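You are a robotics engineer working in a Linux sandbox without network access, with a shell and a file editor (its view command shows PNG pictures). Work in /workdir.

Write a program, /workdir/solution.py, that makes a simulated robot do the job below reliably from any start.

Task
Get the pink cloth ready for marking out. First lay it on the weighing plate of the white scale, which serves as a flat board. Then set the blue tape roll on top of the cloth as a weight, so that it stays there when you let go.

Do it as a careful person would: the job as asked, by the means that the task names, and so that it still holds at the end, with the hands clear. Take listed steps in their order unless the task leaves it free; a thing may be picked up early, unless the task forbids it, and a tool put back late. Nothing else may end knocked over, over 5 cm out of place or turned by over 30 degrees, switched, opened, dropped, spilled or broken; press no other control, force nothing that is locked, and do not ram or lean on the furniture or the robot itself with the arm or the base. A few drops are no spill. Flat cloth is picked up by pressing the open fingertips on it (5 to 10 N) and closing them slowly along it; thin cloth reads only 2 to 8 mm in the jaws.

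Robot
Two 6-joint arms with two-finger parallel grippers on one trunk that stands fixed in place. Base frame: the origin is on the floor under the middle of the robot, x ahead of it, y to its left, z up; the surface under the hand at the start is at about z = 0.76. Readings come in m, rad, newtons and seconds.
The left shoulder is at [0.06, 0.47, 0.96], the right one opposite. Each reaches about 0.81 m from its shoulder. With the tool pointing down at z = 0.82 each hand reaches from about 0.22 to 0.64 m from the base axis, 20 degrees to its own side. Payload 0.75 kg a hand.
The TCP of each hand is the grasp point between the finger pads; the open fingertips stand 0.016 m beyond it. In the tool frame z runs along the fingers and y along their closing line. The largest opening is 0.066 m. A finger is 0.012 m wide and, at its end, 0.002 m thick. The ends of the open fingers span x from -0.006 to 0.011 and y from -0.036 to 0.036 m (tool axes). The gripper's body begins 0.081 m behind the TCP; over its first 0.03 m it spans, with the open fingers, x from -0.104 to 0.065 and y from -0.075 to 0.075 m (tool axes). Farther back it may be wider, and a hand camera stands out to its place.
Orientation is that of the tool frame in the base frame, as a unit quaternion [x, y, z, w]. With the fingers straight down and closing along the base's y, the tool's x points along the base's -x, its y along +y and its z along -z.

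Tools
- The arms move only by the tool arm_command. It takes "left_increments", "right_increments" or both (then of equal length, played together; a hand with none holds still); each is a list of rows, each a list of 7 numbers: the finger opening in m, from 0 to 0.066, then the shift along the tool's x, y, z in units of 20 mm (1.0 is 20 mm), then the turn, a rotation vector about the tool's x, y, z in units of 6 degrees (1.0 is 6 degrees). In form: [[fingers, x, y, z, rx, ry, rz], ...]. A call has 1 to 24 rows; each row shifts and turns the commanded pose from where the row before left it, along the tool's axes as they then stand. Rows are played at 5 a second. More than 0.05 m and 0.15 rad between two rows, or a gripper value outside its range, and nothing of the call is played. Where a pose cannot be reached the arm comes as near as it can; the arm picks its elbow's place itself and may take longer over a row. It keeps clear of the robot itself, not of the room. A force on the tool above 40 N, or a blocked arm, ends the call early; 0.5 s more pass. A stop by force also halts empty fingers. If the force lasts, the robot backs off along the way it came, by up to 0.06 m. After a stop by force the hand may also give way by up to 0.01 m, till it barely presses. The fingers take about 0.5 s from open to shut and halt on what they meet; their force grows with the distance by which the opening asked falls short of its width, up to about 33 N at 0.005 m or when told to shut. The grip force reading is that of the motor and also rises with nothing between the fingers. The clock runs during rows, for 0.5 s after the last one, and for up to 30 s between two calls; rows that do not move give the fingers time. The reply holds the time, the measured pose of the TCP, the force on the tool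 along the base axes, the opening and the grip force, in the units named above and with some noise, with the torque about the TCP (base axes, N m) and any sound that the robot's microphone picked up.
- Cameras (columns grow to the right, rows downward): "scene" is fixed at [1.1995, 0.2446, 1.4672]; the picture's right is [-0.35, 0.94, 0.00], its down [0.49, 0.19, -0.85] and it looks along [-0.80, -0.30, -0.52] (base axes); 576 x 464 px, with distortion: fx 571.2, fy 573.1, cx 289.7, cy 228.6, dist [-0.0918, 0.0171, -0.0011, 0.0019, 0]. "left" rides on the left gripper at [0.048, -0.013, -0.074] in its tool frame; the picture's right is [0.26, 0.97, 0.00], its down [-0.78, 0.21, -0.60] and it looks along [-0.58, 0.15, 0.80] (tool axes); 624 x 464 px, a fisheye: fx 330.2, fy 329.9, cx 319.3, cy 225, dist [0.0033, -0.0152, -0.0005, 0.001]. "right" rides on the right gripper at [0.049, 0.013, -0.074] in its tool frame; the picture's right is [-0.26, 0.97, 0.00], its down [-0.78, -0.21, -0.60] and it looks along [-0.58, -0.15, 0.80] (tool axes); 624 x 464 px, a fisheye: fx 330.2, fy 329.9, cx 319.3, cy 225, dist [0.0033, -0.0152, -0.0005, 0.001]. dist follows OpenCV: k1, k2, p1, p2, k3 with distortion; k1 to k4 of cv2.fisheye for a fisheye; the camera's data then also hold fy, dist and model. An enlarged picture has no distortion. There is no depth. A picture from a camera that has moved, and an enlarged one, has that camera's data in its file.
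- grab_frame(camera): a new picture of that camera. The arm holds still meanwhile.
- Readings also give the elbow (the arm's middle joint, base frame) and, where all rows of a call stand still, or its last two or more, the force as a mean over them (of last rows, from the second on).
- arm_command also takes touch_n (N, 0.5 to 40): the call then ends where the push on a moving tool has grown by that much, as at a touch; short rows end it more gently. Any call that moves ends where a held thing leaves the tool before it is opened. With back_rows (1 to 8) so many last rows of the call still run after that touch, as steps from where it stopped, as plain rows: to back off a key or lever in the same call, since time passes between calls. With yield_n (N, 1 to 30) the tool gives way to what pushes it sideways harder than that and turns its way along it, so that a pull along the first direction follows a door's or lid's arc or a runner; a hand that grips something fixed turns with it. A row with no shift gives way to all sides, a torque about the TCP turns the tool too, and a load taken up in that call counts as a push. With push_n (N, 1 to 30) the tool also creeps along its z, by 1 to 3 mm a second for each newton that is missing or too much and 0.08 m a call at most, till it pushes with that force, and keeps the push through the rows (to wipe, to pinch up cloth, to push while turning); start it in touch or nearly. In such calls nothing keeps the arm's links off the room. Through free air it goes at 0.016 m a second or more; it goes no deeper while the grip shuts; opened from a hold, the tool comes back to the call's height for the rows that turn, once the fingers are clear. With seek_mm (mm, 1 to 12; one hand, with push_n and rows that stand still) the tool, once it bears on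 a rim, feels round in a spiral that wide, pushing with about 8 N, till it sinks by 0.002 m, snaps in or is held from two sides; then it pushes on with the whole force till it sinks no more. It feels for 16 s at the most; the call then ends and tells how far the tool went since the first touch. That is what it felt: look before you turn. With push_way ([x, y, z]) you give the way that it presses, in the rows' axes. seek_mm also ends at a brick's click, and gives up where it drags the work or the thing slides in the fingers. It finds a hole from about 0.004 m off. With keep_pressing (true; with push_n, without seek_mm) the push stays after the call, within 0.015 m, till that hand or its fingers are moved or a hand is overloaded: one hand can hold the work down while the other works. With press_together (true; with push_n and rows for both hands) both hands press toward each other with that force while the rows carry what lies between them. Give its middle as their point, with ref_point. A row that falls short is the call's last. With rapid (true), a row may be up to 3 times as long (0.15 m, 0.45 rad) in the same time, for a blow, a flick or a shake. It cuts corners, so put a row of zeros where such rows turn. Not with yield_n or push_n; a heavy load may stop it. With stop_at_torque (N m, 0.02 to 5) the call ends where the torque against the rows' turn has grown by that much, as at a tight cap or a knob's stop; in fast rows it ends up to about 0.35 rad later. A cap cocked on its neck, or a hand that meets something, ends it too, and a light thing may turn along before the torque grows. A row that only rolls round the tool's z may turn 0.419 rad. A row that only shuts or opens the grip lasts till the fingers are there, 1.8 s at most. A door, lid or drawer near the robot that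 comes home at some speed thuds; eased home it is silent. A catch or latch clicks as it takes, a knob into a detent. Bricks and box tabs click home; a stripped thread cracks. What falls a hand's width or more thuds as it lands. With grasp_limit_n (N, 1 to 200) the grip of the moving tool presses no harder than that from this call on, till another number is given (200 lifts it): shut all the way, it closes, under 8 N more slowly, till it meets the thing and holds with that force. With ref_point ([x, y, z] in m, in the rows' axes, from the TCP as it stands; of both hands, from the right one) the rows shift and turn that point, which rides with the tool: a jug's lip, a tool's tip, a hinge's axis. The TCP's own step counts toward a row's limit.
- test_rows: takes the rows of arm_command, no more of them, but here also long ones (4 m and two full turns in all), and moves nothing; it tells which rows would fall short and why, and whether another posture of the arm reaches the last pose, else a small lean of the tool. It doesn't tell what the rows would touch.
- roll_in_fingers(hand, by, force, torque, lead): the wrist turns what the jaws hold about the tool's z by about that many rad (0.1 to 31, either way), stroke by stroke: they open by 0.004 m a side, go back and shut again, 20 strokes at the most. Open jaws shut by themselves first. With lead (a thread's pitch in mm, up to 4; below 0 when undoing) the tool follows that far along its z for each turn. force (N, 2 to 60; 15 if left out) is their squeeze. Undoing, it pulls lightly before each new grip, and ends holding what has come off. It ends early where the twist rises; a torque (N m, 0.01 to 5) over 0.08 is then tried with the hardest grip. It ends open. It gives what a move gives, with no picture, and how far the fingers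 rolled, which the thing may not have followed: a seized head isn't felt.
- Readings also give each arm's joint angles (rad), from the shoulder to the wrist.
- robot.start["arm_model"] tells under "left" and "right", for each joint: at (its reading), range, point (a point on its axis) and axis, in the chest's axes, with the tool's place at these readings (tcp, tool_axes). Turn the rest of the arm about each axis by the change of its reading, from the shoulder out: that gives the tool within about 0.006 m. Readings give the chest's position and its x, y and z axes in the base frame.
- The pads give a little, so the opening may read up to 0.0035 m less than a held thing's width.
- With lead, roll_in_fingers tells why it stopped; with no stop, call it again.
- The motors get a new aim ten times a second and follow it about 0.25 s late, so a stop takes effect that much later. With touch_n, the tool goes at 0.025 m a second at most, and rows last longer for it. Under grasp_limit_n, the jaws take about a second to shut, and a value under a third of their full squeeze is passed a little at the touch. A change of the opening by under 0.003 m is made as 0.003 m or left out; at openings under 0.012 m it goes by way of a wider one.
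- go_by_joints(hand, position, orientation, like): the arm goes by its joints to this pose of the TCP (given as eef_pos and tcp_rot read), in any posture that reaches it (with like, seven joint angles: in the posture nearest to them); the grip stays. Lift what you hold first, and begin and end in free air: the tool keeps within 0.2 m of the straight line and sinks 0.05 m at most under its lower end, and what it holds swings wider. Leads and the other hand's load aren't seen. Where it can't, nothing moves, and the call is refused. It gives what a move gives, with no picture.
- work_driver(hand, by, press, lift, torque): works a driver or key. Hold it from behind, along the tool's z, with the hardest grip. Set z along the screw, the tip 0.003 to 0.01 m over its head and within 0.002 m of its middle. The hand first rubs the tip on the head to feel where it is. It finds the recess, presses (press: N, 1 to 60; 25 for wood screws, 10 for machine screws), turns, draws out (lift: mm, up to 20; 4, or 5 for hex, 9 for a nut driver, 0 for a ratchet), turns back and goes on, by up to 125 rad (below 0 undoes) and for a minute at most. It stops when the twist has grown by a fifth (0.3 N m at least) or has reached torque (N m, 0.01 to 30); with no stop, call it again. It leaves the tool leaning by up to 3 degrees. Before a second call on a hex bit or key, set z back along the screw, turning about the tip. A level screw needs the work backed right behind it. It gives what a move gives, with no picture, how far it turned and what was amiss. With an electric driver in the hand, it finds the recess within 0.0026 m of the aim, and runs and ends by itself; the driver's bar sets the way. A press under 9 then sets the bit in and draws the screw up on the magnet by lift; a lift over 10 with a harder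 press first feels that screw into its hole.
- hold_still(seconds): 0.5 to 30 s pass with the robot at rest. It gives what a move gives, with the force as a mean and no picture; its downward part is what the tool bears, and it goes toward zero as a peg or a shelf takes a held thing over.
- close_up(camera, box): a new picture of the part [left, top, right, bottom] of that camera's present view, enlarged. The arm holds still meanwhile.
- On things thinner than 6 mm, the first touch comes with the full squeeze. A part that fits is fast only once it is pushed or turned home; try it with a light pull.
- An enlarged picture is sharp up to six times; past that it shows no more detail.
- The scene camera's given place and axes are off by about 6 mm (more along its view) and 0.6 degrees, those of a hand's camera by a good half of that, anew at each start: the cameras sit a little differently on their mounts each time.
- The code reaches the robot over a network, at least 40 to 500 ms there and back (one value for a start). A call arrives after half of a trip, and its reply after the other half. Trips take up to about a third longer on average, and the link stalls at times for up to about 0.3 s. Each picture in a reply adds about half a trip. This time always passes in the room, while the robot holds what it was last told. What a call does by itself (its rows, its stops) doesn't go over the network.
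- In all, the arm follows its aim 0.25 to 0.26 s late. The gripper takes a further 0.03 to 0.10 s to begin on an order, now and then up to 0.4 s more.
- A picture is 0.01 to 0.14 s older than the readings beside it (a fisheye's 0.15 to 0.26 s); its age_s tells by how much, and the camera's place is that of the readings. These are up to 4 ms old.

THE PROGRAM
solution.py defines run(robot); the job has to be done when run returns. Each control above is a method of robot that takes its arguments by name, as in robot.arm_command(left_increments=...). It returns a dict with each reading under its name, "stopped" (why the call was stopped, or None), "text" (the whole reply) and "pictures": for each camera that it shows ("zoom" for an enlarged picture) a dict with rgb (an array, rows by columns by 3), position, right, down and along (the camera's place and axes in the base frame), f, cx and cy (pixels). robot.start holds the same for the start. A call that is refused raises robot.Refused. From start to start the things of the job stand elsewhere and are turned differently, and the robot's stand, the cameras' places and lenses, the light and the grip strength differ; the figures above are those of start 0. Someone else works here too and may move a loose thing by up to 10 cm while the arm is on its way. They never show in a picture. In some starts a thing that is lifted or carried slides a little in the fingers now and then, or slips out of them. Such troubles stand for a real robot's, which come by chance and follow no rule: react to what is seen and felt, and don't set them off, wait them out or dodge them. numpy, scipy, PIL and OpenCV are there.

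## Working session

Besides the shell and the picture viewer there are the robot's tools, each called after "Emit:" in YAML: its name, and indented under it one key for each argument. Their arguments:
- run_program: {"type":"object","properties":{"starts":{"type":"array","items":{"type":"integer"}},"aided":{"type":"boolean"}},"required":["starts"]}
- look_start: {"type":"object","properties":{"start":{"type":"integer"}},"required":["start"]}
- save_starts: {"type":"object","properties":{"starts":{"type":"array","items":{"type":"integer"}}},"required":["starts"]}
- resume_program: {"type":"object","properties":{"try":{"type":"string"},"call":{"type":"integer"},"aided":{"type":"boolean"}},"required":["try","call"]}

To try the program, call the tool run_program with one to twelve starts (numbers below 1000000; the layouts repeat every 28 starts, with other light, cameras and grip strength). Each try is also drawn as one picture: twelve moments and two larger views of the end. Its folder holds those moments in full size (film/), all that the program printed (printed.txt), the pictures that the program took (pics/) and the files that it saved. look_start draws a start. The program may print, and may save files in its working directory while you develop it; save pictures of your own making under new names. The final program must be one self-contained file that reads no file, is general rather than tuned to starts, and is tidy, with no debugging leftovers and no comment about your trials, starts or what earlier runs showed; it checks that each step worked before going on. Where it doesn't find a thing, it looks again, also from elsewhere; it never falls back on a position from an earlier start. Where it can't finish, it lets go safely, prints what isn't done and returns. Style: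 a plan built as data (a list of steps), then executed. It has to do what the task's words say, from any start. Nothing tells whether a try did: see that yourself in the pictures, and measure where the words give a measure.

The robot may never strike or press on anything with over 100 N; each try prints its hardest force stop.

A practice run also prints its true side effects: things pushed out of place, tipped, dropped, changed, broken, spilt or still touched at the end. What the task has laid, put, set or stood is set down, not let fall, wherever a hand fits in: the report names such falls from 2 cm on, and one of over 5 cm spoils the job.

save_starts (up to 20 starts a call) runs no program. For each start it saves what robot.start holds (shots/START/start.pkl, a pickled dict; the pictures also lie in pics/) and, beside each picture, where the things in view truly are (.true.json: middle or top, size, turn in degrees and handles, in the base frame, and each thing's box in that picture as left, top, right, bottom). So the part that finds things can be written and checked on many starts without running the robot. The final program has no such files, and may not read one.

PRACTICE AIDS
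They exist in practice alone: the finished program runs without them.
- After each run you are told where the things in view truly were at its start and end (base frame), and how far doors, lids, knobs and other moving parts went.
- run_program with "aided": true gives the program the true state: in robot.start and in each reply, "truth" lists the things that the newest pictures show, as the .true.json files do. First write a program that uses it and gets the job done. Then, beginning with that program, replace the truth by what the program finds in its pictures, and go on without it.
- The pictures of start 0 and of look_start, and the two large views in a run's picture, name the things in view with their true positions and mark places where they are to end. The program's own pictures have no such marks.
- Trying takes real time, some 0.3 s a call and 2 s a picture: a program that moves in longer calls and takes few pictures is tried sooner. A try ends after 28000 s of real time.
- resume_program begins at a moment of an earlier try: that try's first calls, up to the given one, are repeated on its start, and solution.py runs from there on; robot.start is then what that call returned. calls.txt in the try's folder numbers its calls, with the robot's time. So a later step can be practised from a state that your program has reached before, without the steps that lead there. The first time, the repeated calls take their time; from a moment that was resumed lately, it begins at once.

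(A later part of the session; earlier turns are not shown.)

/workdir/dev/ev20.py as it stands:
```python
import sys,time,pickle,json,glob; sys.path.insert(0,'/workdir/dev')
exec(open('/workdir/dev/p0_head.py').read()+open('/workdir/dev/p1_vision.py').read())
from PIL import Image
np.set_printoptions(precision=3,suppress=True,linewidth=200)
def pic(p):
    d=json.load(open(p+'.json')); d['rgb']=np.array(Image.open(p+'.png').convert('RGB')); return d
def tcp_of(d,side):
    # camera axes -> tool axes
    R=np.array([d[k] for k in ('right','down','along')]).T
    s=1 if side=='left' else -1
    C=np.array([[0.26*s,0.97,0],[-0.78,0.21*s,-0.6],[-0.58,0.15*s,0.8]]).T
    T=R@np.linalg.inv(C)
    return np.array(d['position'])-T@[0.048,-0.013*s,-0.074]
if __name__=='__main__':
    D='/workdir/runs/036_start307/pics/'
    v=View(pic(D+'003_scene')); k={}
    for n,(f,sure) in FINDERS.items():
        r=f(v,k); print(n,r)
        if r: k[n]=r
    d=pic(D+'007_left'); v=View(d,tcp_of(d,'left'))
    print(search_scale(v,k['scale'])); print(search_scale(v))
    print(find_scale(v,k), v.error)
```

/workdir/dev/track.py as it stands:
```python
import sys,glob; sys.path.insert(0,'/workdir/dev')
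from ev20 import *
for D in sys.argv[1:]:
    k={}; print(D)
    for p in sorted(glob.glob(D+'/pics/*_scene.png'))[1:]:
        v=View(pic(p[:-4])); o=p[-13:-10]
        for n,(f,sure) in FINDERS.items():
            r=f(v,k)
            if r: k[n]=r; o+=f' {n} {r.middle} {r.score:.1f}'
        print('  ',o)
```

View /workdir/viz/a.png

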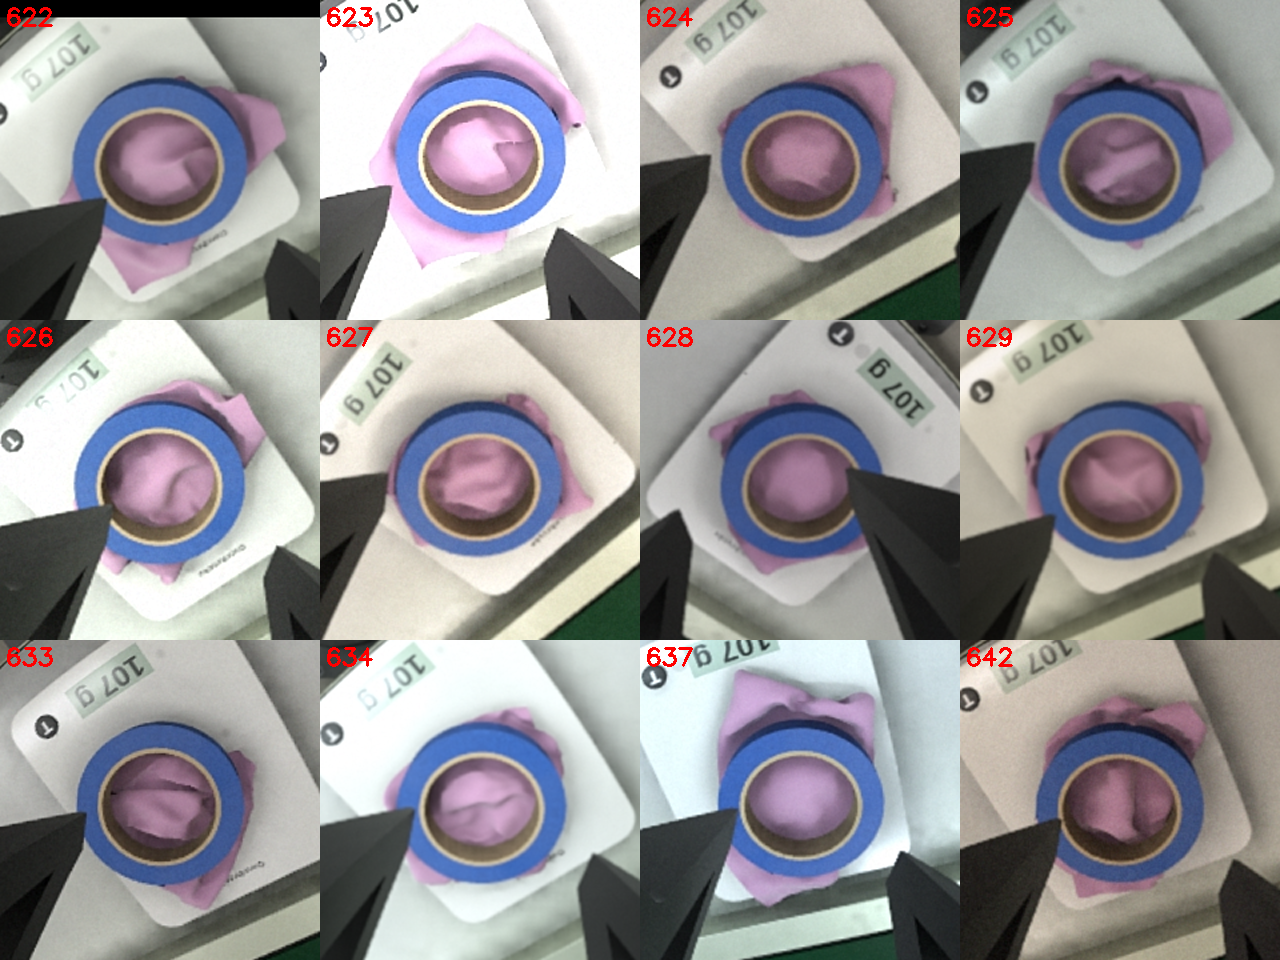

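```bash
cd /workdir && ls runs/043_start623 runs/042_start508; cat solution.py
```

```text
runs/042_start508:
calls.txt
film
film.png
pics
printed.txt
solution.py

runs/043_start623:
calls.txt
film
film.png
pics
printed.txt
solution.py
"""Lay the pink cloth on the scale's weighing plate, then weigh it down with the tape roll.

The job is the list PLAN at the end of this file. After every piece of work the robot looks at
the bench again and takes up the first step of the plan whose aim does not hold.
"""
from collections import Counter
from contextlib import suppress
from dataclasses import dataclass, replace
from itertools import product
from typing import Callable

import cv2
import numpy as np
from numpy.linalg import norm
from scipy.optimize import least_squares
from scipy.spatial.transform import Rotation

UP = np.array([0.0, 0.0, 1.0])

# The things of the job (m). The scale's own x runs from its display to its far end.
BENCH_Z = 0.76
PLATE_Z = BENCH_Z + 0.018
CLOTH_HEIGHT = 0.020  # at which the heaped cloth shows its outline
SCALE_HALF = np.array([0.110, 0.085])
SCALE_CORNER, SCALE_LIP = 0.018, 0.005
PLATE_MIDDLE = np.array([0.018, 0.0])
BUTTON_MIDDLE, BUTTON_RADIUS = np.array([-0.086, -0.055]), 0.009
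DISPLAY_MIDDLE, DISPLAY_HALF = np.array([-0.086, 0.0]), np.array([0.012, 0.030])
ROLL_RADIUS, ROLL_CORE, ROLL_HOLE, ROLL_HEIGHT = 0.056, 0.0415, 0.038, 0.025
ROLL_WALL = (ROLL_RADIUS + ROLL_HOLE) / 2

# Where things are sought. If the scene camera misses one, the hands wait elsewhere (these are
# the left one's places), and then look at the bench themselves.
SEARCH_AREA = ((0.12, 0.72), (-0.60, 0.60))
SEARCH_CELL = 0.003
PARKING = [(0.30, 0.36), (0.30, 0.62), (0.20, 0.18)]
LOOKOUTS = [(0.40, 0.12), (0.38, -0.12), (0.30, -0.30), (0.38, 0.30), (0.28, 0.0)]

# The close look at the scale: its offset from the plate, and how far the scale may show from
# where it was found. After a look that fails, the next of these is used.
CLOSE_LOOKS = [((0.0, 0.0), 0.04), ((0.02, 0.0), 0.065), ((0.0, -0.10), 0.08), ((0.0, 0.10), 0.08)]

# The robot (m): the gripper's outline in the tool's axes, and the front top edge of the deck.
OPEN = 0.066
WRIST_BACK = 0.20
TIP_EDGE = np.array([0.011, 0.0, 0.016])
GRIPPER_HULL = np.array([[x, y * sign, z] for xs, y, z in (((-0.006, 0.011), 0.036, 0.016),
                                                           ((-0.015, 0.020), 0.050, -0.020),
                                                           ((-0.025, 0.030), 0.063, -0.050),
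                                                           ((-0.104, 0.065), 0.075, -0.081),
                                                           ((-0.104, 0.065), 0.075, -0.111))
                         for x in xs for sign in (-1, 0, 1)])
FINGERS_HULL = GRIPPER_HULL[GRIPPER_HULL[:, 2] > -0.06]
DECK_X, DECK_Z = 0.19, 0.84
TRAVEL_Z, LOOK_Z = 0.92, 1.0
CREEP = 0.003  # how far the soft arm slides ahead as it comes to bear on something


class Setback(Exception):
    """Something went otherwise than it should; the text says what."""


# ---------------------------------------------------------------- pictures

def turned(angle):
    """The matrix of a turn in the plane."""
    return np.array([[np.cos(angle), -np.sin(angle)], [np.sin(angle), np.cos(angle)]])


def at_height(xy, z):
    xy = np.asarray(xy, float)[..., :2]
    return np.concatenate([xy, np.full(xy.shape[:-1] + (1,), z)], axis=-1)


def spokes(count):
    """Unit vectors spread evenly round a circle."""
    angles = np.linspace(0, 2 * np.pi, count, endpoint=False)
    return np.stack([np.cos(angles), np.sin(angles)], axis=-1)


def disc(radius):
    return cv2.getStructuringElement(cv2.MORPH_ELLIPSE, (2 * radius + 1, 2 * radius + 1))


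GRID = np.stack(np.meshgrid(*(np.arange(*span, SEARCH_CELL) for span in SEARCH_AREA),
                            indexing="ij"), axis=-1)


class View:
    """A picture, split into colour layers, and the camera that took it.

    A hand's camera is some way off its given pose. `error` (a shift, and a turn about the TCP)
    holds the best estimate of that, `doubt` its likely size. The fixed one is taken as given.
    """

    def __init__(self, picture, tcp=None):
        self.lens = {key: picture[key] for key in ("f", "fy", "cx", "cy", "dist", "model")}
        self.position = np.array(picture["position"], float)
        axes = np.array([picture[key] for key in ("right", "down", "along")], float).T
        self.axes = Rotation.from_matrix(axes).as_matrix()
        self.pivot = self.position if tcp is None else np.array(tcp, float)
        self.error = self.likely_error = np.zeros(6)
        self.doubt = np.repeat([0.005, 0.045], 3)
        if tcp is None:
            self.settle()

        rgb = cv2.GaussianBlur(picture["rgb"].astype(np.float32), (0, 0), 0.8) + 4
        grey = rgb.mean(axis=2)
        red, blue = np.log(rgb[..., 0] / rgb[..., 1]), np.log(rgb[..., 2] / rgb[..., 1])
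        neutral = (abs(red) < 0.17) & (abs(blue) < 0.2) & (rgb.max(axis=2) < 254)
        neutral &= grey >= 0.6 * np.percentile(grey[neutral], 95)
        red, blue = red - np.median(red[neutral]), blue - np.median(blue[neutral])
        grey /= np.percentile(grey[neutral], 75)
        is_pink = (red > 0.1) & (blue > 0.07) & (abs(red - blue - 0.07) < 0.11) & (grey > 0.22)
        is_blue = (blue > 0.2) & (blue - red > 0.38) & (grey > 0.1)
        self.pink = cv2.morphologyEx(is_pink.astype(np.float32), cv2.MORPH_OPEN, disc(1))
        self.blue = cv2.GaussianBlur(is_blue.astype(np.float32), (0, 0), 1.0)
        self.light = np.log(grey)
        self.green = -(red + blue) / 2
        # Broad dark patches are the robot or the picture's rim: nothing is known behind them.
        dark = ((grey < 0.36) & ~is_blue & ~is_pink).astype(np.float32)
        dark = cv2.morphologyEx(dark, cv2.MORPH_OPEN, disc(7 if tcp is None else 11))
        self.seen = 1 - cv2.dilate(dark, disc(3))

    def settle(self):
        """Take the camera's pose as known from now on."""
        self.likely_error, self.doubt = self.error, np.full(6, 1e-4)

    def eye(self):
        """Where the camera is, by the best estimate."""
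        turn = Rotation.from_rotvec(self.error[3:])
        return self.pivot + self.error[:3] + turn.apply(self.position - self.pivot)

    def project(self, points, error=None):
        """The pixels of points given in the base frame."""
        error = self.error if error is None else error
        turn = Rotation.from_rotvec(error[3:]).as_matrix()
        local = ((points - self.pivot - error[:3]) @ turn + self.pivot - self.position) @ self.axes
        x, y, z = np.moveaxis(local, -1, 0)
        k = self.lens["dist"]
        angle = np.arctan2(np.hypot(x, y), z)
        if self.lens["model"] == "fisheye":
            bent = angle * np.polyval([k[3], k[2], k[1], k[0], 1], angle ** 2)
            gain = bent / np.maximum(np.hypot(x, y), 1e-9)
            u, v = x * gain, y * gain
            widest = 1.4
        else:
            x, y = x / np.maximum(z, 1e-3), y / np.maximum(z, 1e-3)
            r2 = x * x + y * y
            gain = np.polyval([k[4], k[1], k[0], 1], r2)
            u = x * gain + 2 * k[2] * x * y + k[3] * (r2 + 2 * x * x)
            v = y * gain + 2 * k[3] * x * y + k[2] * (r2 + 2 * y * y)
            widest = 0.9
        pixels = np.stack([self.lens["f"] * u + self.lens["cx"],
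                           self.lens["fy"] * v + self.lens["cy"]], axis=-1)
        return np.where((angle < widest)[..., None], pixels, -1000.0)

    def sample(self, points, *layers):
        """The layers' values at a 2-D array of points; 0 outside the picture."""
        pixels = self.project(points).astype(np.float32)
        return [cv2.remap(layer, pixels, None, cv2.INTER_LINEAR) for layer in layers]


def fit_outline(view, layer, usable, least_step, outline, guess, expected, doubt, ranges):
    """Fit a thing's pose, and the camera's error, to the edges where `layer` falls off.

    outline(pose) gives points on the thing's outline and the ways outward from them. Edges
    are sought within each of `ranges` in turn, beginning at `guess`; the pose is held to
    `expected` within about `doubt`. Returns the pose and updates view.error.
    """
    pose = np.array(guess, float)
    prior = np.concatenate([view.likely_error, expected])
    spread = np.concatenate([view.doubt, doubt])
    for reach in ranges:
        points, outward = outline(pose)
        offsets = np.linspace(-1.3 * reach, 1.3 * reach, 53)
        lines = points[:, None] + offsets[:, None] * outward[:, None]
        values, valid = view.sample(lines, layer, usable)
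        gap = max(1, round(0.0015 / (offsets[1] - offsets[0])))
        steps = np.zeros_like(values)
        steps[:, gap:-gap] = values[:, :-2 * gap] - values[:, 2 * gap:]
        steps[cv2.erode(valid, np.ones((1, 2 * gap + 1))) < 0.9] = 0
        best = np.argmax(steps * (1 - (offsets / offsets[-1]) ** 2 / 2), axis=1)
        found = np.flatnonzero(steps[np.arange(len(best)), best] > least_step)
        if len(found) < 12:
            break
        edges = view.project(lines[found, best[found]])
        tangent = np.cross(outward[found], UP) * 0.001
        along = view.project(points[found] + tangent) - view.project(points[found] - tangent)
        normals = along[:, ::-1] * [1, -1] / (norm(along, axis=1)[:, None] + 1e-9)
        slack = max(1.0, reach / 5 * view.lens["f"] / norm(points.mean(axis=0) - view.position))

        def residuals(state):
            pixels = view.project(outline(state[6:])[0][found], state[:6])
            miss = np.sum((pixels - edges) * normals, axis=1) / slack
            return np.concatenate([np.sign(miss) * np.sqrt(np.log1p(miss ** 2)) * 0.7,
                                   (state - prior) / spread])

        state = least_squares(residuals, np.concatenate([view.error, pose]), x_scale=spread,
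                              max_nfev=25).x
        view.error, pose = state[:6], state[6:]
    return pose


# ---------------------------------------------------------------- the scale

@dataclass
class Scale:
    middle: np.ndarray
    yaw: float
    score: float

    def place(self, local):
        return self.middle + local @ turned(self.yaw).T

    def local(self, points):
        return (points[..., :2] - self.middle) @ turned(self.yaw)

    def plate(self):
        return self.place(PLATE_MIDDLE)

    def beyond(self, points):
        """How far points lie outside the scale's top; below 0 inside."""
        over = abs(self.local(points)) - SCALE_HALF
        return norm(np.maximum(over, 0), axis=-1) + np.minimum(over.max(axis=-1), 0)

    def bears(self, spot):
        """Whether a thing with its middle at this spot rests on the scale."""
        return self.beyond(spot) < 0.035

    def beside(self, spot, gap, along=PLATE_MIDDLE[0]):
        """The place `gap` off that long side of the scale on which the spot lies."""
        return self.place(np.array([along, np.copysign(SCALE_HALF[1] + gap, self.local(spot)[1])]))


def scale_rim():
    """Points on the rim of the scale's top and their outward normals, in its own frame."""
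    straight = SCALE_HALF - SCALE_CORNER
    points, normals = [], []
    for normal in spokes(4).round():
        along = normal[::-1] * straight
        count = round(abs(along).sum() / 0.004)
        points += [normal * SCALE_HALF + part * along for part in np.linspace(-1, 1, count)]
        normals += [normal] * count
    return np.array(points), np.array(normals)


RIM_POINTS, RIM_NORMALS = scale_rim()


def lattice(middle, half, step):
    """Points that cover a rectangle evenly."""
    counts = np.round(2 * np.asarray(half) / step).astype(int)
    lines = [((np.arange(count) + 0.5) / count * 2 - 1) for count in counts]
    return middle + half * np.array(list(product(*lines)))


def scale_signs(view):
    """Maps of the bench that show dark spots, green tints, clutter and sloping brightness."""
    light, green, seen, pink, blue = view.sample(at_height(GRID, PLATE_Z), view.light, view.green,
                                                 view.seen, view.pink, view.blue)
    free = cv2.erode(((seen > 0.9) & (pink + blue < 0.1)).astype(np.float32), disc(1))
    slope = np.stack(np.gradient(cv2.GaussianBlur(light, (0, 0), 0.7)), axis=-1) * free[..., None]
    steepness = norm(slope, axis=-1)
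    depth = cv2.morphologyEx(cv2.GaussianBlur(light, (0, 0), 1.0), cv2.MORPH_BLACKHAT, disc(5))
    depth = cv2.filter2D(depth, -1, disc(3) / disc(3).sum())
    spots = np.tanh(depth / 0.4) * cv2.erode(free, disc(2))
    tint = cv2.GaussianBlur(green, (0, 0), 1.5)
    tint = np.clip(cv2.morphologyEx(tint, cv2.MORPH_TOPHAT, disc(7)) / 0.025, 0, 1) * free
    clutter = np.clip(steepness / 0.05 - 0.5, 0, 1) * cv2.erode(free, disc(3))
    clutter = cv2.GaussianBlur(clutter, (0, 0), 3)
    return spots, tint, clutter, slope / np.hypot(steepness, 0.03)[..., None]


def search_scale(view, near=None):
    """The likeliest place of the scale: a plain, bright rectangle with a dark button and a
    greenish display. Fewer of these signs will do at the place where it was last seen, `near`."""
    spots, tint, clutter, slope = scale_signs(view)
    yaws, favour = np.radians(range(-180, 180, 4)), 0
    if near:
        yaws = near.yaw + np.radians(range(-24, 25, 2))
        favour = np.interp(norm(GRID - near.middle, axis=-1), (0.03, 0.045), (0.3, 0))

    def mean_at(layer, offsets, pad=50):
        padded = np.pad(layer, pad)
        return sum(padded[i:i + GRID.shape[0], j:j + GRID.shape[1]]
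                   for i, j in np.round(offsets / SEARCH_CELL).astype(int) + pad) / len(offsets)

    finds = []
    for yaw in yaws:
        turn = turned(yaw).T
        score = (favour + 0.5 * mean_at(spots, BUTTON_MIDDLE[None] @ turn)
                 + 0.25 * mean_at(tint, lattice(DISPLAY_MIDDLE, DISPLAY_HALF, 0.012) @ turn)
                 - 2.0 * mean_at(clutter, lattice(0.01, (0.06, 0.06), 0.024) @ turn))
        for normal in spokes(4).round():
            falling = np.clip(-slope @ (normal @ turn).astype(np.float32), 0, 1) ** 2
            falling = cv2.GaussianBlur(cv2.dilate(falling, disc(1)), (0, 0), 1.0)
            score += 0.25 * mean_at(falling, RIM_POINTS[RIM_NORMALS @ normal > 0.5][::2] @ turn)
        cell = np.unravel_index(score.argmax(), score.shape)
        finds.append(Scale(GRID[cell], yaw, score[cell]))
    return max(finds, key=lambda scale: scale.score)


def fit_scale(view, guess, expected, doubt):
    """Fit the button and the long sides first, as the short ones are easily mistaken for the
    edge of a shadow or of the display; then the whole rim."""
    facing = np.sum((guess.local(view.eye()) - RIM_POINTS) * RIM_NORMALS, axis=1) > 0
    shape = np.vstack([at_height(RIM_POINTS, 0) - facing[:, None] * SCALE_LIP * UP,
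                       at_height(BUTTON_MIDDLE + BUTTON_RADIUS * spokes(32), 0)])
    outward = at_height(np.vstack([RIM_NORMALS, -spokes(32)]), 0)
    on_short_side = np.concatenate([abs(RIM_NORMALS[:, 0]) > 0.5, np.zeros(32, bool)])
    usable = view.seen * (cv2.dilate(view.pink + view.blue, disc(3)) < 0.1)
< truncated lines 328-662 >
...may lie
    stand_off: tuple    # from where the hand looks at it, from the grip in the tool's axes
    trust: float        # how much that look counts against the survey
    scatter: float      # how far the two may differ if it has not been moved
    opening: float
    widths: tuple       # what the jaws read when they hold it


CLOTH = Handling("cloth", radius=0.075, sides=(0,), stand_off=(0.03, 0, -0.11), trust=0.3,
                 scatter=0.042, opening=OPEN, widths=(0.0012, 0.025))
ROLL = Handling("roll", radius=ROLL_RADIUS, sides=(-ROLL_WALL, ROLL_WALL),
                stand_off=(0, 0, -0.065), trust=1.0, scatter=0.025, opening=0.055,
                widths=(0.011, 0.026))


class Job:
    """What is known of the bench, and the move in hand."""

    def __init__(self, robot):
        self.robot = robot
        self.hands = [Hand(robot, "left"), Hand(robot, "right")]
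        self.known = {}
        self.drift = np.zeros(2)
        self.tries = Counter()
        self.kind = self.goal = self.grip = None

    @property
    def scale(self):
        return self.known["scale"]

    @property
    def cloth(self):
        return self.known["cloth"]

    @property
    def roll(self):
        return self.known["roll"]

    def make_way_for(self, hand):
        for other in self.hands:
            if other is not hand:
                other.park()

    def scene_view(self):
        return View(self.robot.grab_frame(camera="scene")["pictures"]["scene"])

    def view_from_above(self, spot):
        hand = min(self.hands, key=lambda hand: norm(spot - hand.shoulder[:2]))
        self.make_way_for(hand)
        return hand.view_from_above(spot)

    def views(self):
        """Pictures of the bench from one place after another."""
        for place in PARKING:
            for hand in self.hands:
                hand.park(place)
            yield self.scene_view()
        for spot in LOOKOUTS:
            yield self.view_from_above(np.array(spot))

    def survey(self):
        """Find all three things afresh."""
        found, doubtful = {}, dict(FINDERS)
        for view in self.views():
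            for name, (find, sure) in list(doubtful.items()):
                thing = find(view, self.known | found)
                if thing and (name not in found or thing.score > found[name].score):
                    found[name] = thing
                if thing and thing.score >= sure:
                    del doubtful[name]
            if not doubtful:
                break
        missing = [name for name in FINDERS if name not in found]
        if missing:
            raise Setback("not found: the " + " and the ".join(missing))
        self.known = self.measure_at_scale(found)

    def measure_at_scale(self, found):
        """Look at the scale from close by, and measure everything against it."""
        aside, allowed = CLOSE_LOOKS[self.tries["look"] % len(CLOSE_LOOKS)]
        view = self.view_from_above(found["scale"].plate() + aside)
        scale = find_scale(view, found)
        if scale is None or norm(scale.middle - found["scale"].middle) > allowed:
            self.tries["look"] += 1
            raise Setback("the scale is not where it was seen")
        scale = fit_scale(view, scale, found["scale"], (0.008, 0.008, 0.01))
        view.settle()
        self.drift = scale.middle - found["scale"].middle
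        things = {"scale": scale}
        for name in ("cloth", "roll"):
            find, sure = FINDERS[name]
            things[name] = replace(found[name], middle=found[name].middle + self.drift)
            close = find(view, things) if scale.bears(things[name].middle) else None
            if close and close.score >= sure:
                things[name] = close
        return things

    def roll_is_on_cloth(self):
        return norm(self.roll.middle - self.cloth.middle) < 0.075

    def level(self, spot):
        """The height of what bears a thing at this spot."""
        return PLATE_Z if self.scale.bears(spot) else BENCH_Z

    def grip_pose(self, above=0.0):
        """The pose in which the hand takes the thing, or so much above it."""
        thing = self.known[self.kind.name]
        tip_z = self.level(thing.middle)
        if self.kind is ROLL:
            to_wall = self.grip.pose(thing.middle, 0, self.grip.start_yaw)[0][:2] - thing.middle
            # On the cloth the grip is shallow, lest the fingers take the cloth along.
            depth = 0.013 if self.roll_is_on_cloth() else 0.019
            tip_z = thing.top_z + thing.slope @ to_wall - depth
        return self.grip.pose(thing.middle, tip_z + above, self.grip.start_yaw)

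    def goal_pose(self, above):
        """The pose at the goal with the fingertips so much above what bears the thing."""
        return self.grip.pose(self.goal, self.level(self.goal) + above, self.grip.end_yaw)

    def spare_spot(self):
        """A free place beside the scale, from which a hand can take the thing to the plate."""
        thing, other = (self.cloth, ROLL) if self.kind is CLOTH else (self.roll, CLOTH)
        toward_robot = np.array([self.scale.middle[0], -1.0])
        spots = [self.scale.beside(toward_robot, self.kind.radius + gap, along)
                 for gap in (0.02, 0.05) for along in (0.0, -0.04, -0.08)]

        def cost(spot):
            room = norm(spot - self.known[other.name].middle) - other.radius - self.kind.radius
            return 500 * max(-room, 0) + sum(
                choose_grip(self.hands, self.kind.sides, start, end, self.scale).cost
                for start, end in ((thing.middle, spot), (spot, self.scale.plate())))

        return min(spots, key=cost)

    def plan_grip(self):
        """Choose hand and grip. Where no hand reaches both ends, go part of the way first."""
        start = self.known[self.kind.name].middle
        self.grip = choose_grip(self.hands, self.kind.sides, start, self.goal, self.scale)
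        if self.grip.cost > 9 and norm((halfway := self.spare_spot()) - start) > 0.05:
            self.goal = halfway
            self.grip = choose_grip(self.hands, self.kind.sides, start, self.goal, self.scale)
        if self.grip.cost > 25:
            raise Setback(f"no hand can safely take the {self.kind.name} where it lies")

    def check_hold(self):
        least, most = self.kind.widths
        if not least < self.grip.hand.width < most:
            raise Setback(f"the {self.kind.name} is not in the fingers")


# ---------------------------------------------------------------- the pieces of work

def reach_for(job):
    """Bring a hand up to the thing, and look from there that it lies where it is expected."""
    name, higher = job.kind.name, 0.0
    find, _ = FINDERS[name]
    for _ in range(4):
        job.plan_grip()
        hand = job.grip.hand
        job.make_way_for(hand)
        position, axes = job.grip_pose(above=higher)
        hand.opening = job.kind.opening
        hand.travel(position + axes @ job.kind.stand_off, axes)
        expected, seen = job.known[name], find(hand.view(), job.known)
        if seen is None:
            higher += 0.05
            continue
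        offset = seen.middle - expected.middle
        if norm(offset) < job.kind.scatter:
            # A small offset is largely the readings' own error, which holds at the goal too.
            job.known[name] = replace(seen, middle=expected.middle + job.kind.trust * offset)
            job.goal = job.goal + job.kind.trust * offset / 2
            return
        job.known[name], higher = seen, 0.0
    raise Setback(f"the {name} is not where it was seen")


def pinch_cloth(job):
    """Press the open fingertips on the cloth and close them slowly along it."""
    hand = job.grip.hand
    hand.move(*job.grip_pose(above=0.065), stride=0.012)
    hand.lower_to(*job.grip_pose(above=0.018))
    if not hand.touch_down(job.grip_pose(above=-0.025)[0][2]):
        raise Setback("the fingertips found nothing to press the cloth on")
    hand.set_fingers(0.05, 0.035, 0.02, 0)
    job.check_hold()


def draw_cloth_free(job):
    """Draw the cloth low toward the robot first, in case its far hem is caught under the rail."""
    hand = job.grip.hand
    if job.scale.bears(job.cloth.middle):
        return
    start = at_height(hand.position, job.grip.tcp_z(BENCH_Z + 0.055))
    hand.move(start, stride=0.01)
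    aim = start
    for length in np.linspace(0.03, 0.14, 12):
        if off_deck(start - [length, 0, hand.sag()], hand.aim_axes) > 0.015:
            aim = start - [length, 0, 0]
        with suppress(Setback):
            hand.move(aim, stride=0.004, least_rows=3)
        job.check_hold()
        if length > 0.065 and hand.position[0] - aim[0] < 0.006:
            return
    raise Setback("the cloth does not come free")


def grip_roll(job):
    """Come down astride the roll's wall, close on it, and look that it is held as intended."""
    hand = job.grip.hand
    hand.lower_to(*job.grip_pose(above=0.027))
    depth_z = job.grip_pose()[0][2]
    if hand.touch_down(depth_z) and hand.position[2] > depth_z + 0.007:
        raise Setback("a finger met something before it was astride the roll")
    hand.set_fingers(0.04, 0.028, 0)
    job.check_hold()
    seen = find_roll(hand.view(), job.known)
    if seen and norm(seen.middle - job.grip.spot()) > ROLL_WALL:
        raise Setback("the fingers have the roll by the wrong side")


def carry_height(job, spot):
    """The fingertips' height on the way: low, so that a thing that slips out falls little."""
    if job.kind is CLOTH:
        return BENCH_Z + 0.072
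    over_cloth = np.interp(norm(spot - job.cloth.middle), (0.115, 0.155), (0.036, 0))
    return BENCH_Z + 0.047 + over_cloth


def carry(job):
    """Carry the thing to its goal; onto or off the scale by its side, away from the button."""
    grip, hand, scale = job.grip, job.grip.hand, job.scale
    path = [grip.spot(), job.goal]
    outside = [spot for spot in path if not scale.bears(spot)]
    if len(outside) == 1:
        path.insert(1, scale.beside(outside[0], 0.06))
    marks = np.cumsum([0, *norm(np.diff(path, axis=0), axis=1)])
    hand.rise_to(grip.tcp_z(carry_height(job, path[0])))
    for part in np.linspace(0, 1, int(marks[-1] / 0.04) + 2)[1:]:
        job.check_hold()
        spot = np.array([np.interp(part * marks[-1], marks, line) for line in np.transpose(path)])
        yaw = grip.start_yaw + part * (grip.end_yaw - grip.start_yaw)
        position, axes = grip.pose(spot, carry_height(job, spot), yaw)
        hand.move(position + hand.sag() * UP, axes, stride=0.014)
        hand.rise_to(position[2])
    job.check_hold()


def follow_scale(job):
    """See that the scale still stands under the hand, and go after it if it has been moved.
    The hand hides much of it, so only a clear sight of it well away from its place counts."""
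    if not job.scale.bears(job.goal):
        return
    last = replace(job.scale, middle=job.scale.middle - job.drift)
    scale = find_scale(job.scene_view(), {"scale": last})
    if scale is None or scale.score < 1 or norm(scale.middle - last.middle) < 0.05:
        return
    scale.middle = scale.middle + job.drift
    job.goal = scale.place(job.scale.local(job.goal))
    job.cloth.middle = scale.place(job.scale.local(job.cloth.middle))
    job.known["scale"] = scale
    grip = job.grip
    yaw, cost = grip.best_yaw(job.goal, scale)
    if cost > 12:
        job.goal = scale.beside(grip.hand.shoulder, job.kind.radius + 0.02)
        yaw, cost = grip.best_yaw(job.goal, scale)
    grip.start_yaw, grip.end_yaw = grip.end_yaw, yaw
    carry(job)


def lay_cloth(job):
    hand = job.grip.hand
    hand.lower_to(*job.goal_pose(above=0.009))
    hand.set_fingers(0.02, 0.035, 0.05, OPEN)
    hand.rise_to(TRAVEL_Z)


def set_down_roll(job):
    """Lower the roll till it bears, and only then let go. Pressed harder, it would squeeze the
    cloth out from under it."""
    hand = job.grip.hand
    position, axes = job.goal_pose(above=0.036)
    hand.lower_to(position - CREEP * at_height(turned(job.grip.end_yaw)[:, 0], 0), axes)
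    job.check_hold()
    if not hand.set_down(job.goal_pose(above=-0.025)[0][2]):
        raise Setback("the roll found nothing to rest on")
    hand.set_fingers(0.028, 0.04)
    hand.rise_to(TRAVEL_Z)


# ---------------------------------------------------------------- the plan

def cloth_is_laid(job):
    """The cloth lies about the plate's middle. The roll's weight may spread it to one side."""
    slack = 0.018 + 0.007 * job.tries["cloth"] + 0.013 * job.roll_is_on_cloth()
    return norm(job.cloth.middle - job.scale.plate()) < min(slack, 0.045)


def roll_is_out_of_the_way(job):
    return cloth_is_laid(job) or not (job.scale.bears(job.roll.middle) or job.roll_is_on_cloth())


def roll_is_set(job):
    """The roll lies level, with the cloth's middle inside its hole."""
    slack = min(0.022 + 0.005 * job.tries["roll"], ROLL_HOLE)
    return norm(job.roll.middle - job.cloth.middle) < slack and norm(job.roll.slope) < 0.25


@dataclass(frozen=True)
class Step:
    aim: str
    holds: Callable
    kind: Handling
    goal: Callable
    work: tuple


PLAN = [
    Step(aim="the tape roll is out of the cloth's way", holds=roll_is_out_of_the_way,
         kind=ROLL, goal=Job.spare_spot,
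         work=(reach_for, grip_roll, carry, set_down_roll)),
    Step(aim="the cloth lies on the weighing plate", holds=cloth_is_laid,
         kind=CLOTH, goal=lambda job: job.scale.plate(),
         work=(reach_for, pinch_cloth, draw_cloth_free, carry, follow_scale, lay_cloth)),
    Step(aim="the tape roll rests on the cloth", holds=roll_is_set,
         kind=ROLL, goal=lambda job: job.cloth.middle,
         work=(reach_for, grip_roll, carry, follow_scale, set_down_roll)),
]
MOST_ROUNDS = 16


def make_safe(job, action):
    """Have each hand do this, trying again if it is stopped on the way."""
    for hand in job.hands:
        for _ in range(3):
            try:
                action(hand)
                break
            except (Setback, job.robot.Refused) as trouble:
                print(f"The {hand.side} hand was held up: {trouble}")


def run(robot):
    job = Job(robot)
    undone = PLAN[1:]
    for rounds_left in range(MOST_ROUNDS, -1, -1):
        try:
            job.survey()
            undone = [step for step in PLAN if not step.holds(job)]
            if not undone or not rounds_left:
                break
            step = undone[0]
            print(f"Working so that {step.aim}.")
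            job.kind = step.kind
            job.goal = step.goal(job)
            for work in step.work:
                work(job)
            job.tries[step.kind.name] += 1
        except (Setback, robot.Refused) as trouble:
            print(f"Setback: {trouble}")
            make_safe(job, Hand.let_go)
    make_safe(job, Hand.park)
    for step in undone:
        print(f"Not done: {step.aim}.")
    if not undone:
        print("Done: the cloth lies on the plate with the tape roll on it.")
```

```bash
cd /workdir && for r in 043_start633 042_start506; do echo "== $r"; sed -n 1,62p runs/$r/calls.txt | cut -c1-200; done
```

```text
== 043_start633
1 2.8 s arm_command
2 4.5 s arm_command
3 4.5 s grab_frame
4 8.4 s arm_command
5 9.5 s hold_still
6 9.6 s grab_frame
7 12.6 s arm_command
8 15.0 s arm_command
9 16.8 s arm_command
10 17.9 s hold_still
11 18.0 s grab_frame
12 20.2 s arm_command
13 21.6 s arm_command
14 23.2 s arm_command
15 24.0 s arm_command
16 24.8 s arm_command
17 25.7 s arm_command
18 26.5 s arm_command
19 27.3 s arm_command
20 28.1 s arm_command
21 28.9 s arm_command
22 30.4 s arm_command
23 31.6 s arm_command
24 33.3 s arm_command
25 39.1 s arm_command
26 41.3 s arm_command
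27 43.5 s arm_command
28 44.7 s arm_command
29 45.9 s arm_command
30 47.1 s arm_command
31 48.2 s arm_command
32 49.4 s arm_command
33 50.6 s arm_command
34 51.8 s arm_command
35 53.0 s arm_command
36 54.7 s arm_command
37 55.7 s arm_command
38 56.5 s arm_command
39 59.1 s arm_command
40 60.1 s arm_command
41 62.5 s arm_command
42 62.6 s grab_frame
43 65.6 s arm_command
44 66.7 s hold_still
45 66.8 s grab_frame
46 69.6 s arm_command
47 71.6 s arm_command
48 73.4 s arm_command
49 74.5 s hold_still
50 74.6 s grab_frame
51 76.8 s arm_command
52 78.2 s arm_command
53 79.8 s arm_command
54 80.6 s arm_command
55 81.4 s arm_command
56 82.2 s arm_command
57 83.0 s arm_command
58 83.8 s arm_command
59 84.6 s arm_command
60 85.4 s arm_command
61 86.8 s arm_command
62 88.5 s arm_command
== 042_start506
1 2.3 s arm_command
2 4.6 s arm_command
3 4.8 s grab_frame
4 8.8 s arm_command
5 10.0 s hold_still
6 10.2 s grab_frame
7 13.3 s arm_command
8 15.2 s arm_command
9 16.4 s hold_still
10 16.6 s grab_frame
11 19.1 s arm_command
12 20.7 s arm_command
13 22.2 s arm_command
14 23.1 s arm_command
15 24.0 s arm_command
16 24.9 s arm_command
17 25.8 s arm_command
18 26.7 s arm_command
19 27.6 s arm_command
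20 28.5 s arm_command
21 34.2 s arm_command
22 35.7 s arm_command
23 36.8 s arm_command
24 42.7 s arm_command
25 44.8 s arm_command
26 47.1 s arm_command
27 48.4 s arm_command
28 49.7 s arm_command
29 51.0 s arm_command
30 52.3 s arm_command
31 53.6 s arm_command
32 55.6 s arm_command
33 56.7 s arm_command
34 57.8 s arm_command
35 60.8 s arm_command
36 61.9 s arm_command
37 65.7 s arm_command
38 65.9 s grab_frame
39 69.3 s arm_command
40 70.5 s hold_still
41 70.7 s grab_frame
42 73.9 s arm_command
43 75.8 s arm_command
44 77.0 s hold_still
45 77.2 s grab_frame
46 79.6 s arm_command
47 81.1 s arm_command
48 83.0 s arm_command
49 84.0 s arm_command
50 84.9 s arm_command
51 85.8 s arm_command
52 86.9 s arm_command
53 87.8 s arm_command
54 88.8 s arm_command
55 90.7 s arm_command
56 92.0 s arm_command
57 93.6 s arm_command
58 99.6 s arm_command
59 101.9 s arm_command
60 104.2 s arm_command
61 105.5 s arm_command
62 106.8 s arm_command
```

```bash
cd /workdir && python3 dev/track.py runs/042_start506 runs/042_start508 runs/042_start524 runs/042_start528; grep -n -i "left the tool" runs/042_start508/calls.txt | cut -c1-300; grep -h Setback runs/042_*/printed.txt runs/043_*/printed.txt | sort | uniq -c; grep -L "^Done" runs/042_*/printed.txt runs/043_*/printed.txt
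```

```text
runs/042_start506
   003 scale [0.41  0.153] 1.4 cloth [ 0.484 -0.049] 1.0 roll [ 0.329 -0.08 ] 1.0
   047 scale [0.41  0.152] 1.7 cloth [ 0.46 -0.04] 1.0 roll [ 0.329 -0.08 ] 1.0
   090 scale [0.41  0.152] 1.5 cloth [0.439 0.108] 1.0 roll [ 0.329 -0.08 ] 1.0
   102 scale [0.41  0.151] 1.6 cloth [0.434 0.094] 1.0 roll [ 0.329 -0.08 ] 1.0
   131 scale [0.41  0.153] 1.2 cloth [0.424 0.152] 0.8 roll [ 0.329 -0.08 ] 1.0
   142 scale [0.41  0.152] 1.7 cloth [0.448 0.145] 1.0 roll [ 0.329 -0.08 ] 1.0
   177 scale [0.41  0.153] 1.4 cloth [0.445 0.148] 1.0 roll [0.403 0.161] 0.8
   197 scale [0.41  0.152] 1.6 cloth [0.461 0.144] 1.0 roll [0.434 0.149] 1.0
runs/042_start508
   003 scale [ 0.464 -0.011] 1.6 cloth [ 0.522 -0.204] 1.0 roll [ 0.396 -0.25 ] 1.0
   045 cloth [ 0.48  -0.006] 0.8 roll [ 0.397 -0.25 ] 1.0
   058 scale [ 0.464 -0.011] 1.8 cloth [ 0.496 -0.014] 1.0 roll [ 0.396 -0.25 ] 1.0
   091 scale [ 0.464 -0.011] 1.9 cloth [ 0.496 -0.014] 1.0 roll [ 0.397 -0.256] 1.0
   126 scale [ 0.461 -0.011] 1.4 cloth [ 0.494 -0.012] 1.0 roll [ 0.494 -0.022] 0.7
   146 scale [ 0.464 -0.011] 1.8 cloth [ 0.502 -0.017] 1.0 roll [ 0.499 -0.021] 1.0
runs/042_start524
   003 scale [0.324 0.14 ] 1.5 cloth [ 0.419 -0.043] 1.0 roll [ 0.252 -0.118] 1.0
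   046 scale [0.32 0.14] 1.3 cloth [0.344 0.122] 0.8 roll [ 0.252 -0.118] 1.0
   058 scale [0.324 0.14 ] 1.7 cloth [0.363 0.136] 1.0 roll [ 0.252 -0.118] 1.0
   104 scale [0.32  0.139] 1.5 cloth [0.362 0.136] 1.0 roll [0.345 0.114] 0.8
   121 scale [0.324 0.14 ] 1.6 cloth [0.37  0.142] 1.0 roll [0.348 0.116] 1.0
   148 cloth [0.375 0.141] 0.7 roll [0.316 0.141] 0.4
   167 scale [0.324 0.141] 1.6 cloth [0.371 0.129] 1.0 roll [0.344 0.149] 1.0
runs/042_start528
   003 scale [0.333 0.045] 1.6 cloth [ 0.438 -0.149] 1.0 roll [ 0.299 -0.212] 1.0
   046 scale [0.333 0.045] 1.5 cloth [0.363 0.062] 0.5
   058 scale [0.333 0.045] 1.9 cloth [0.35  0.042] 1.0 roll [ 0.299 -0.212] 1.0
   081 scale [0.333 0.045] 1.9 cloth [0.35  0.041] 1.0 roll [ 0.363 -0.227] 1.0
   118 scale [0.333 0.045] 1.4 cloth [0.328 0.035] 0.5
   138 scale [0.333 0.045] 1.8 cloth [0.334 0.034] 1.0 roll [0.352 0.046] 1.0
      3 Setback: a finger met something before it was astride the roll
      1 Setback: stopped in row 5 (right hand): the held thing left the tool; the commanded pose is now the measured one
      2 Setback: the cloth is not in the fingers
```

View /workdir/runs/043_start633/film.png

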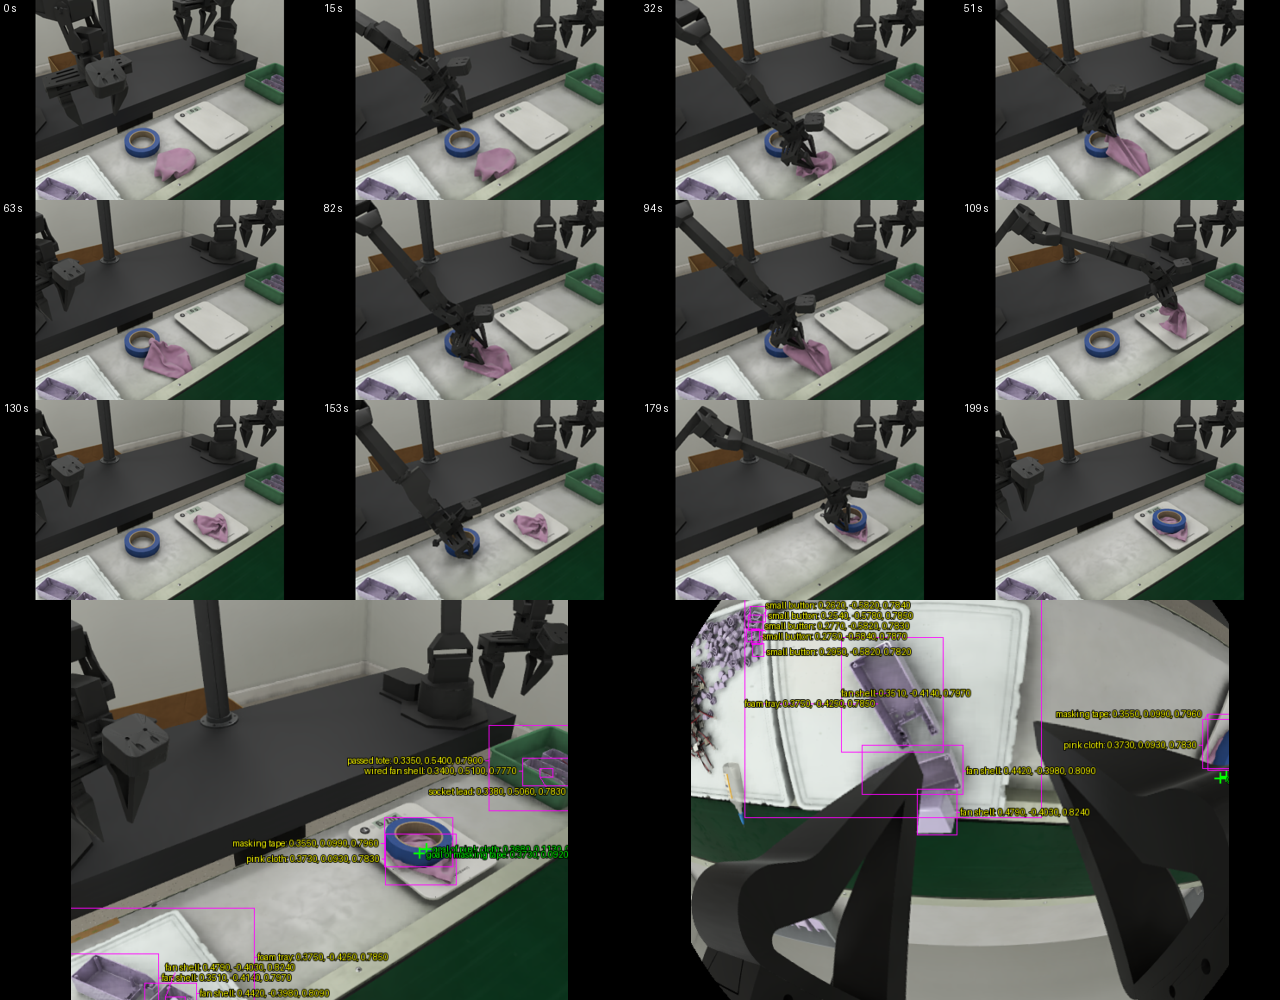

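View /workdir/runs/042_start506/film.png

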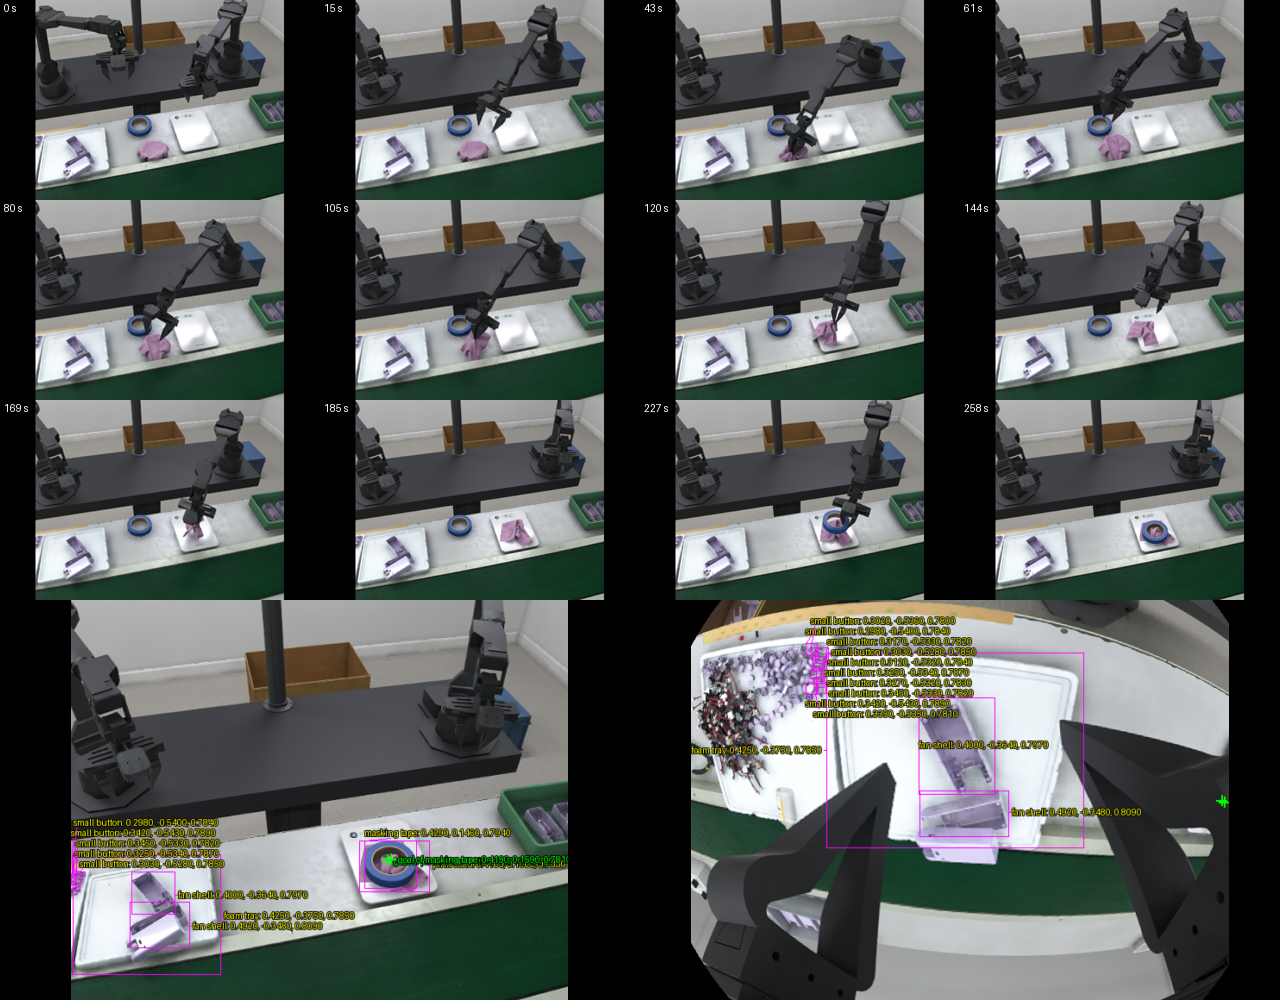

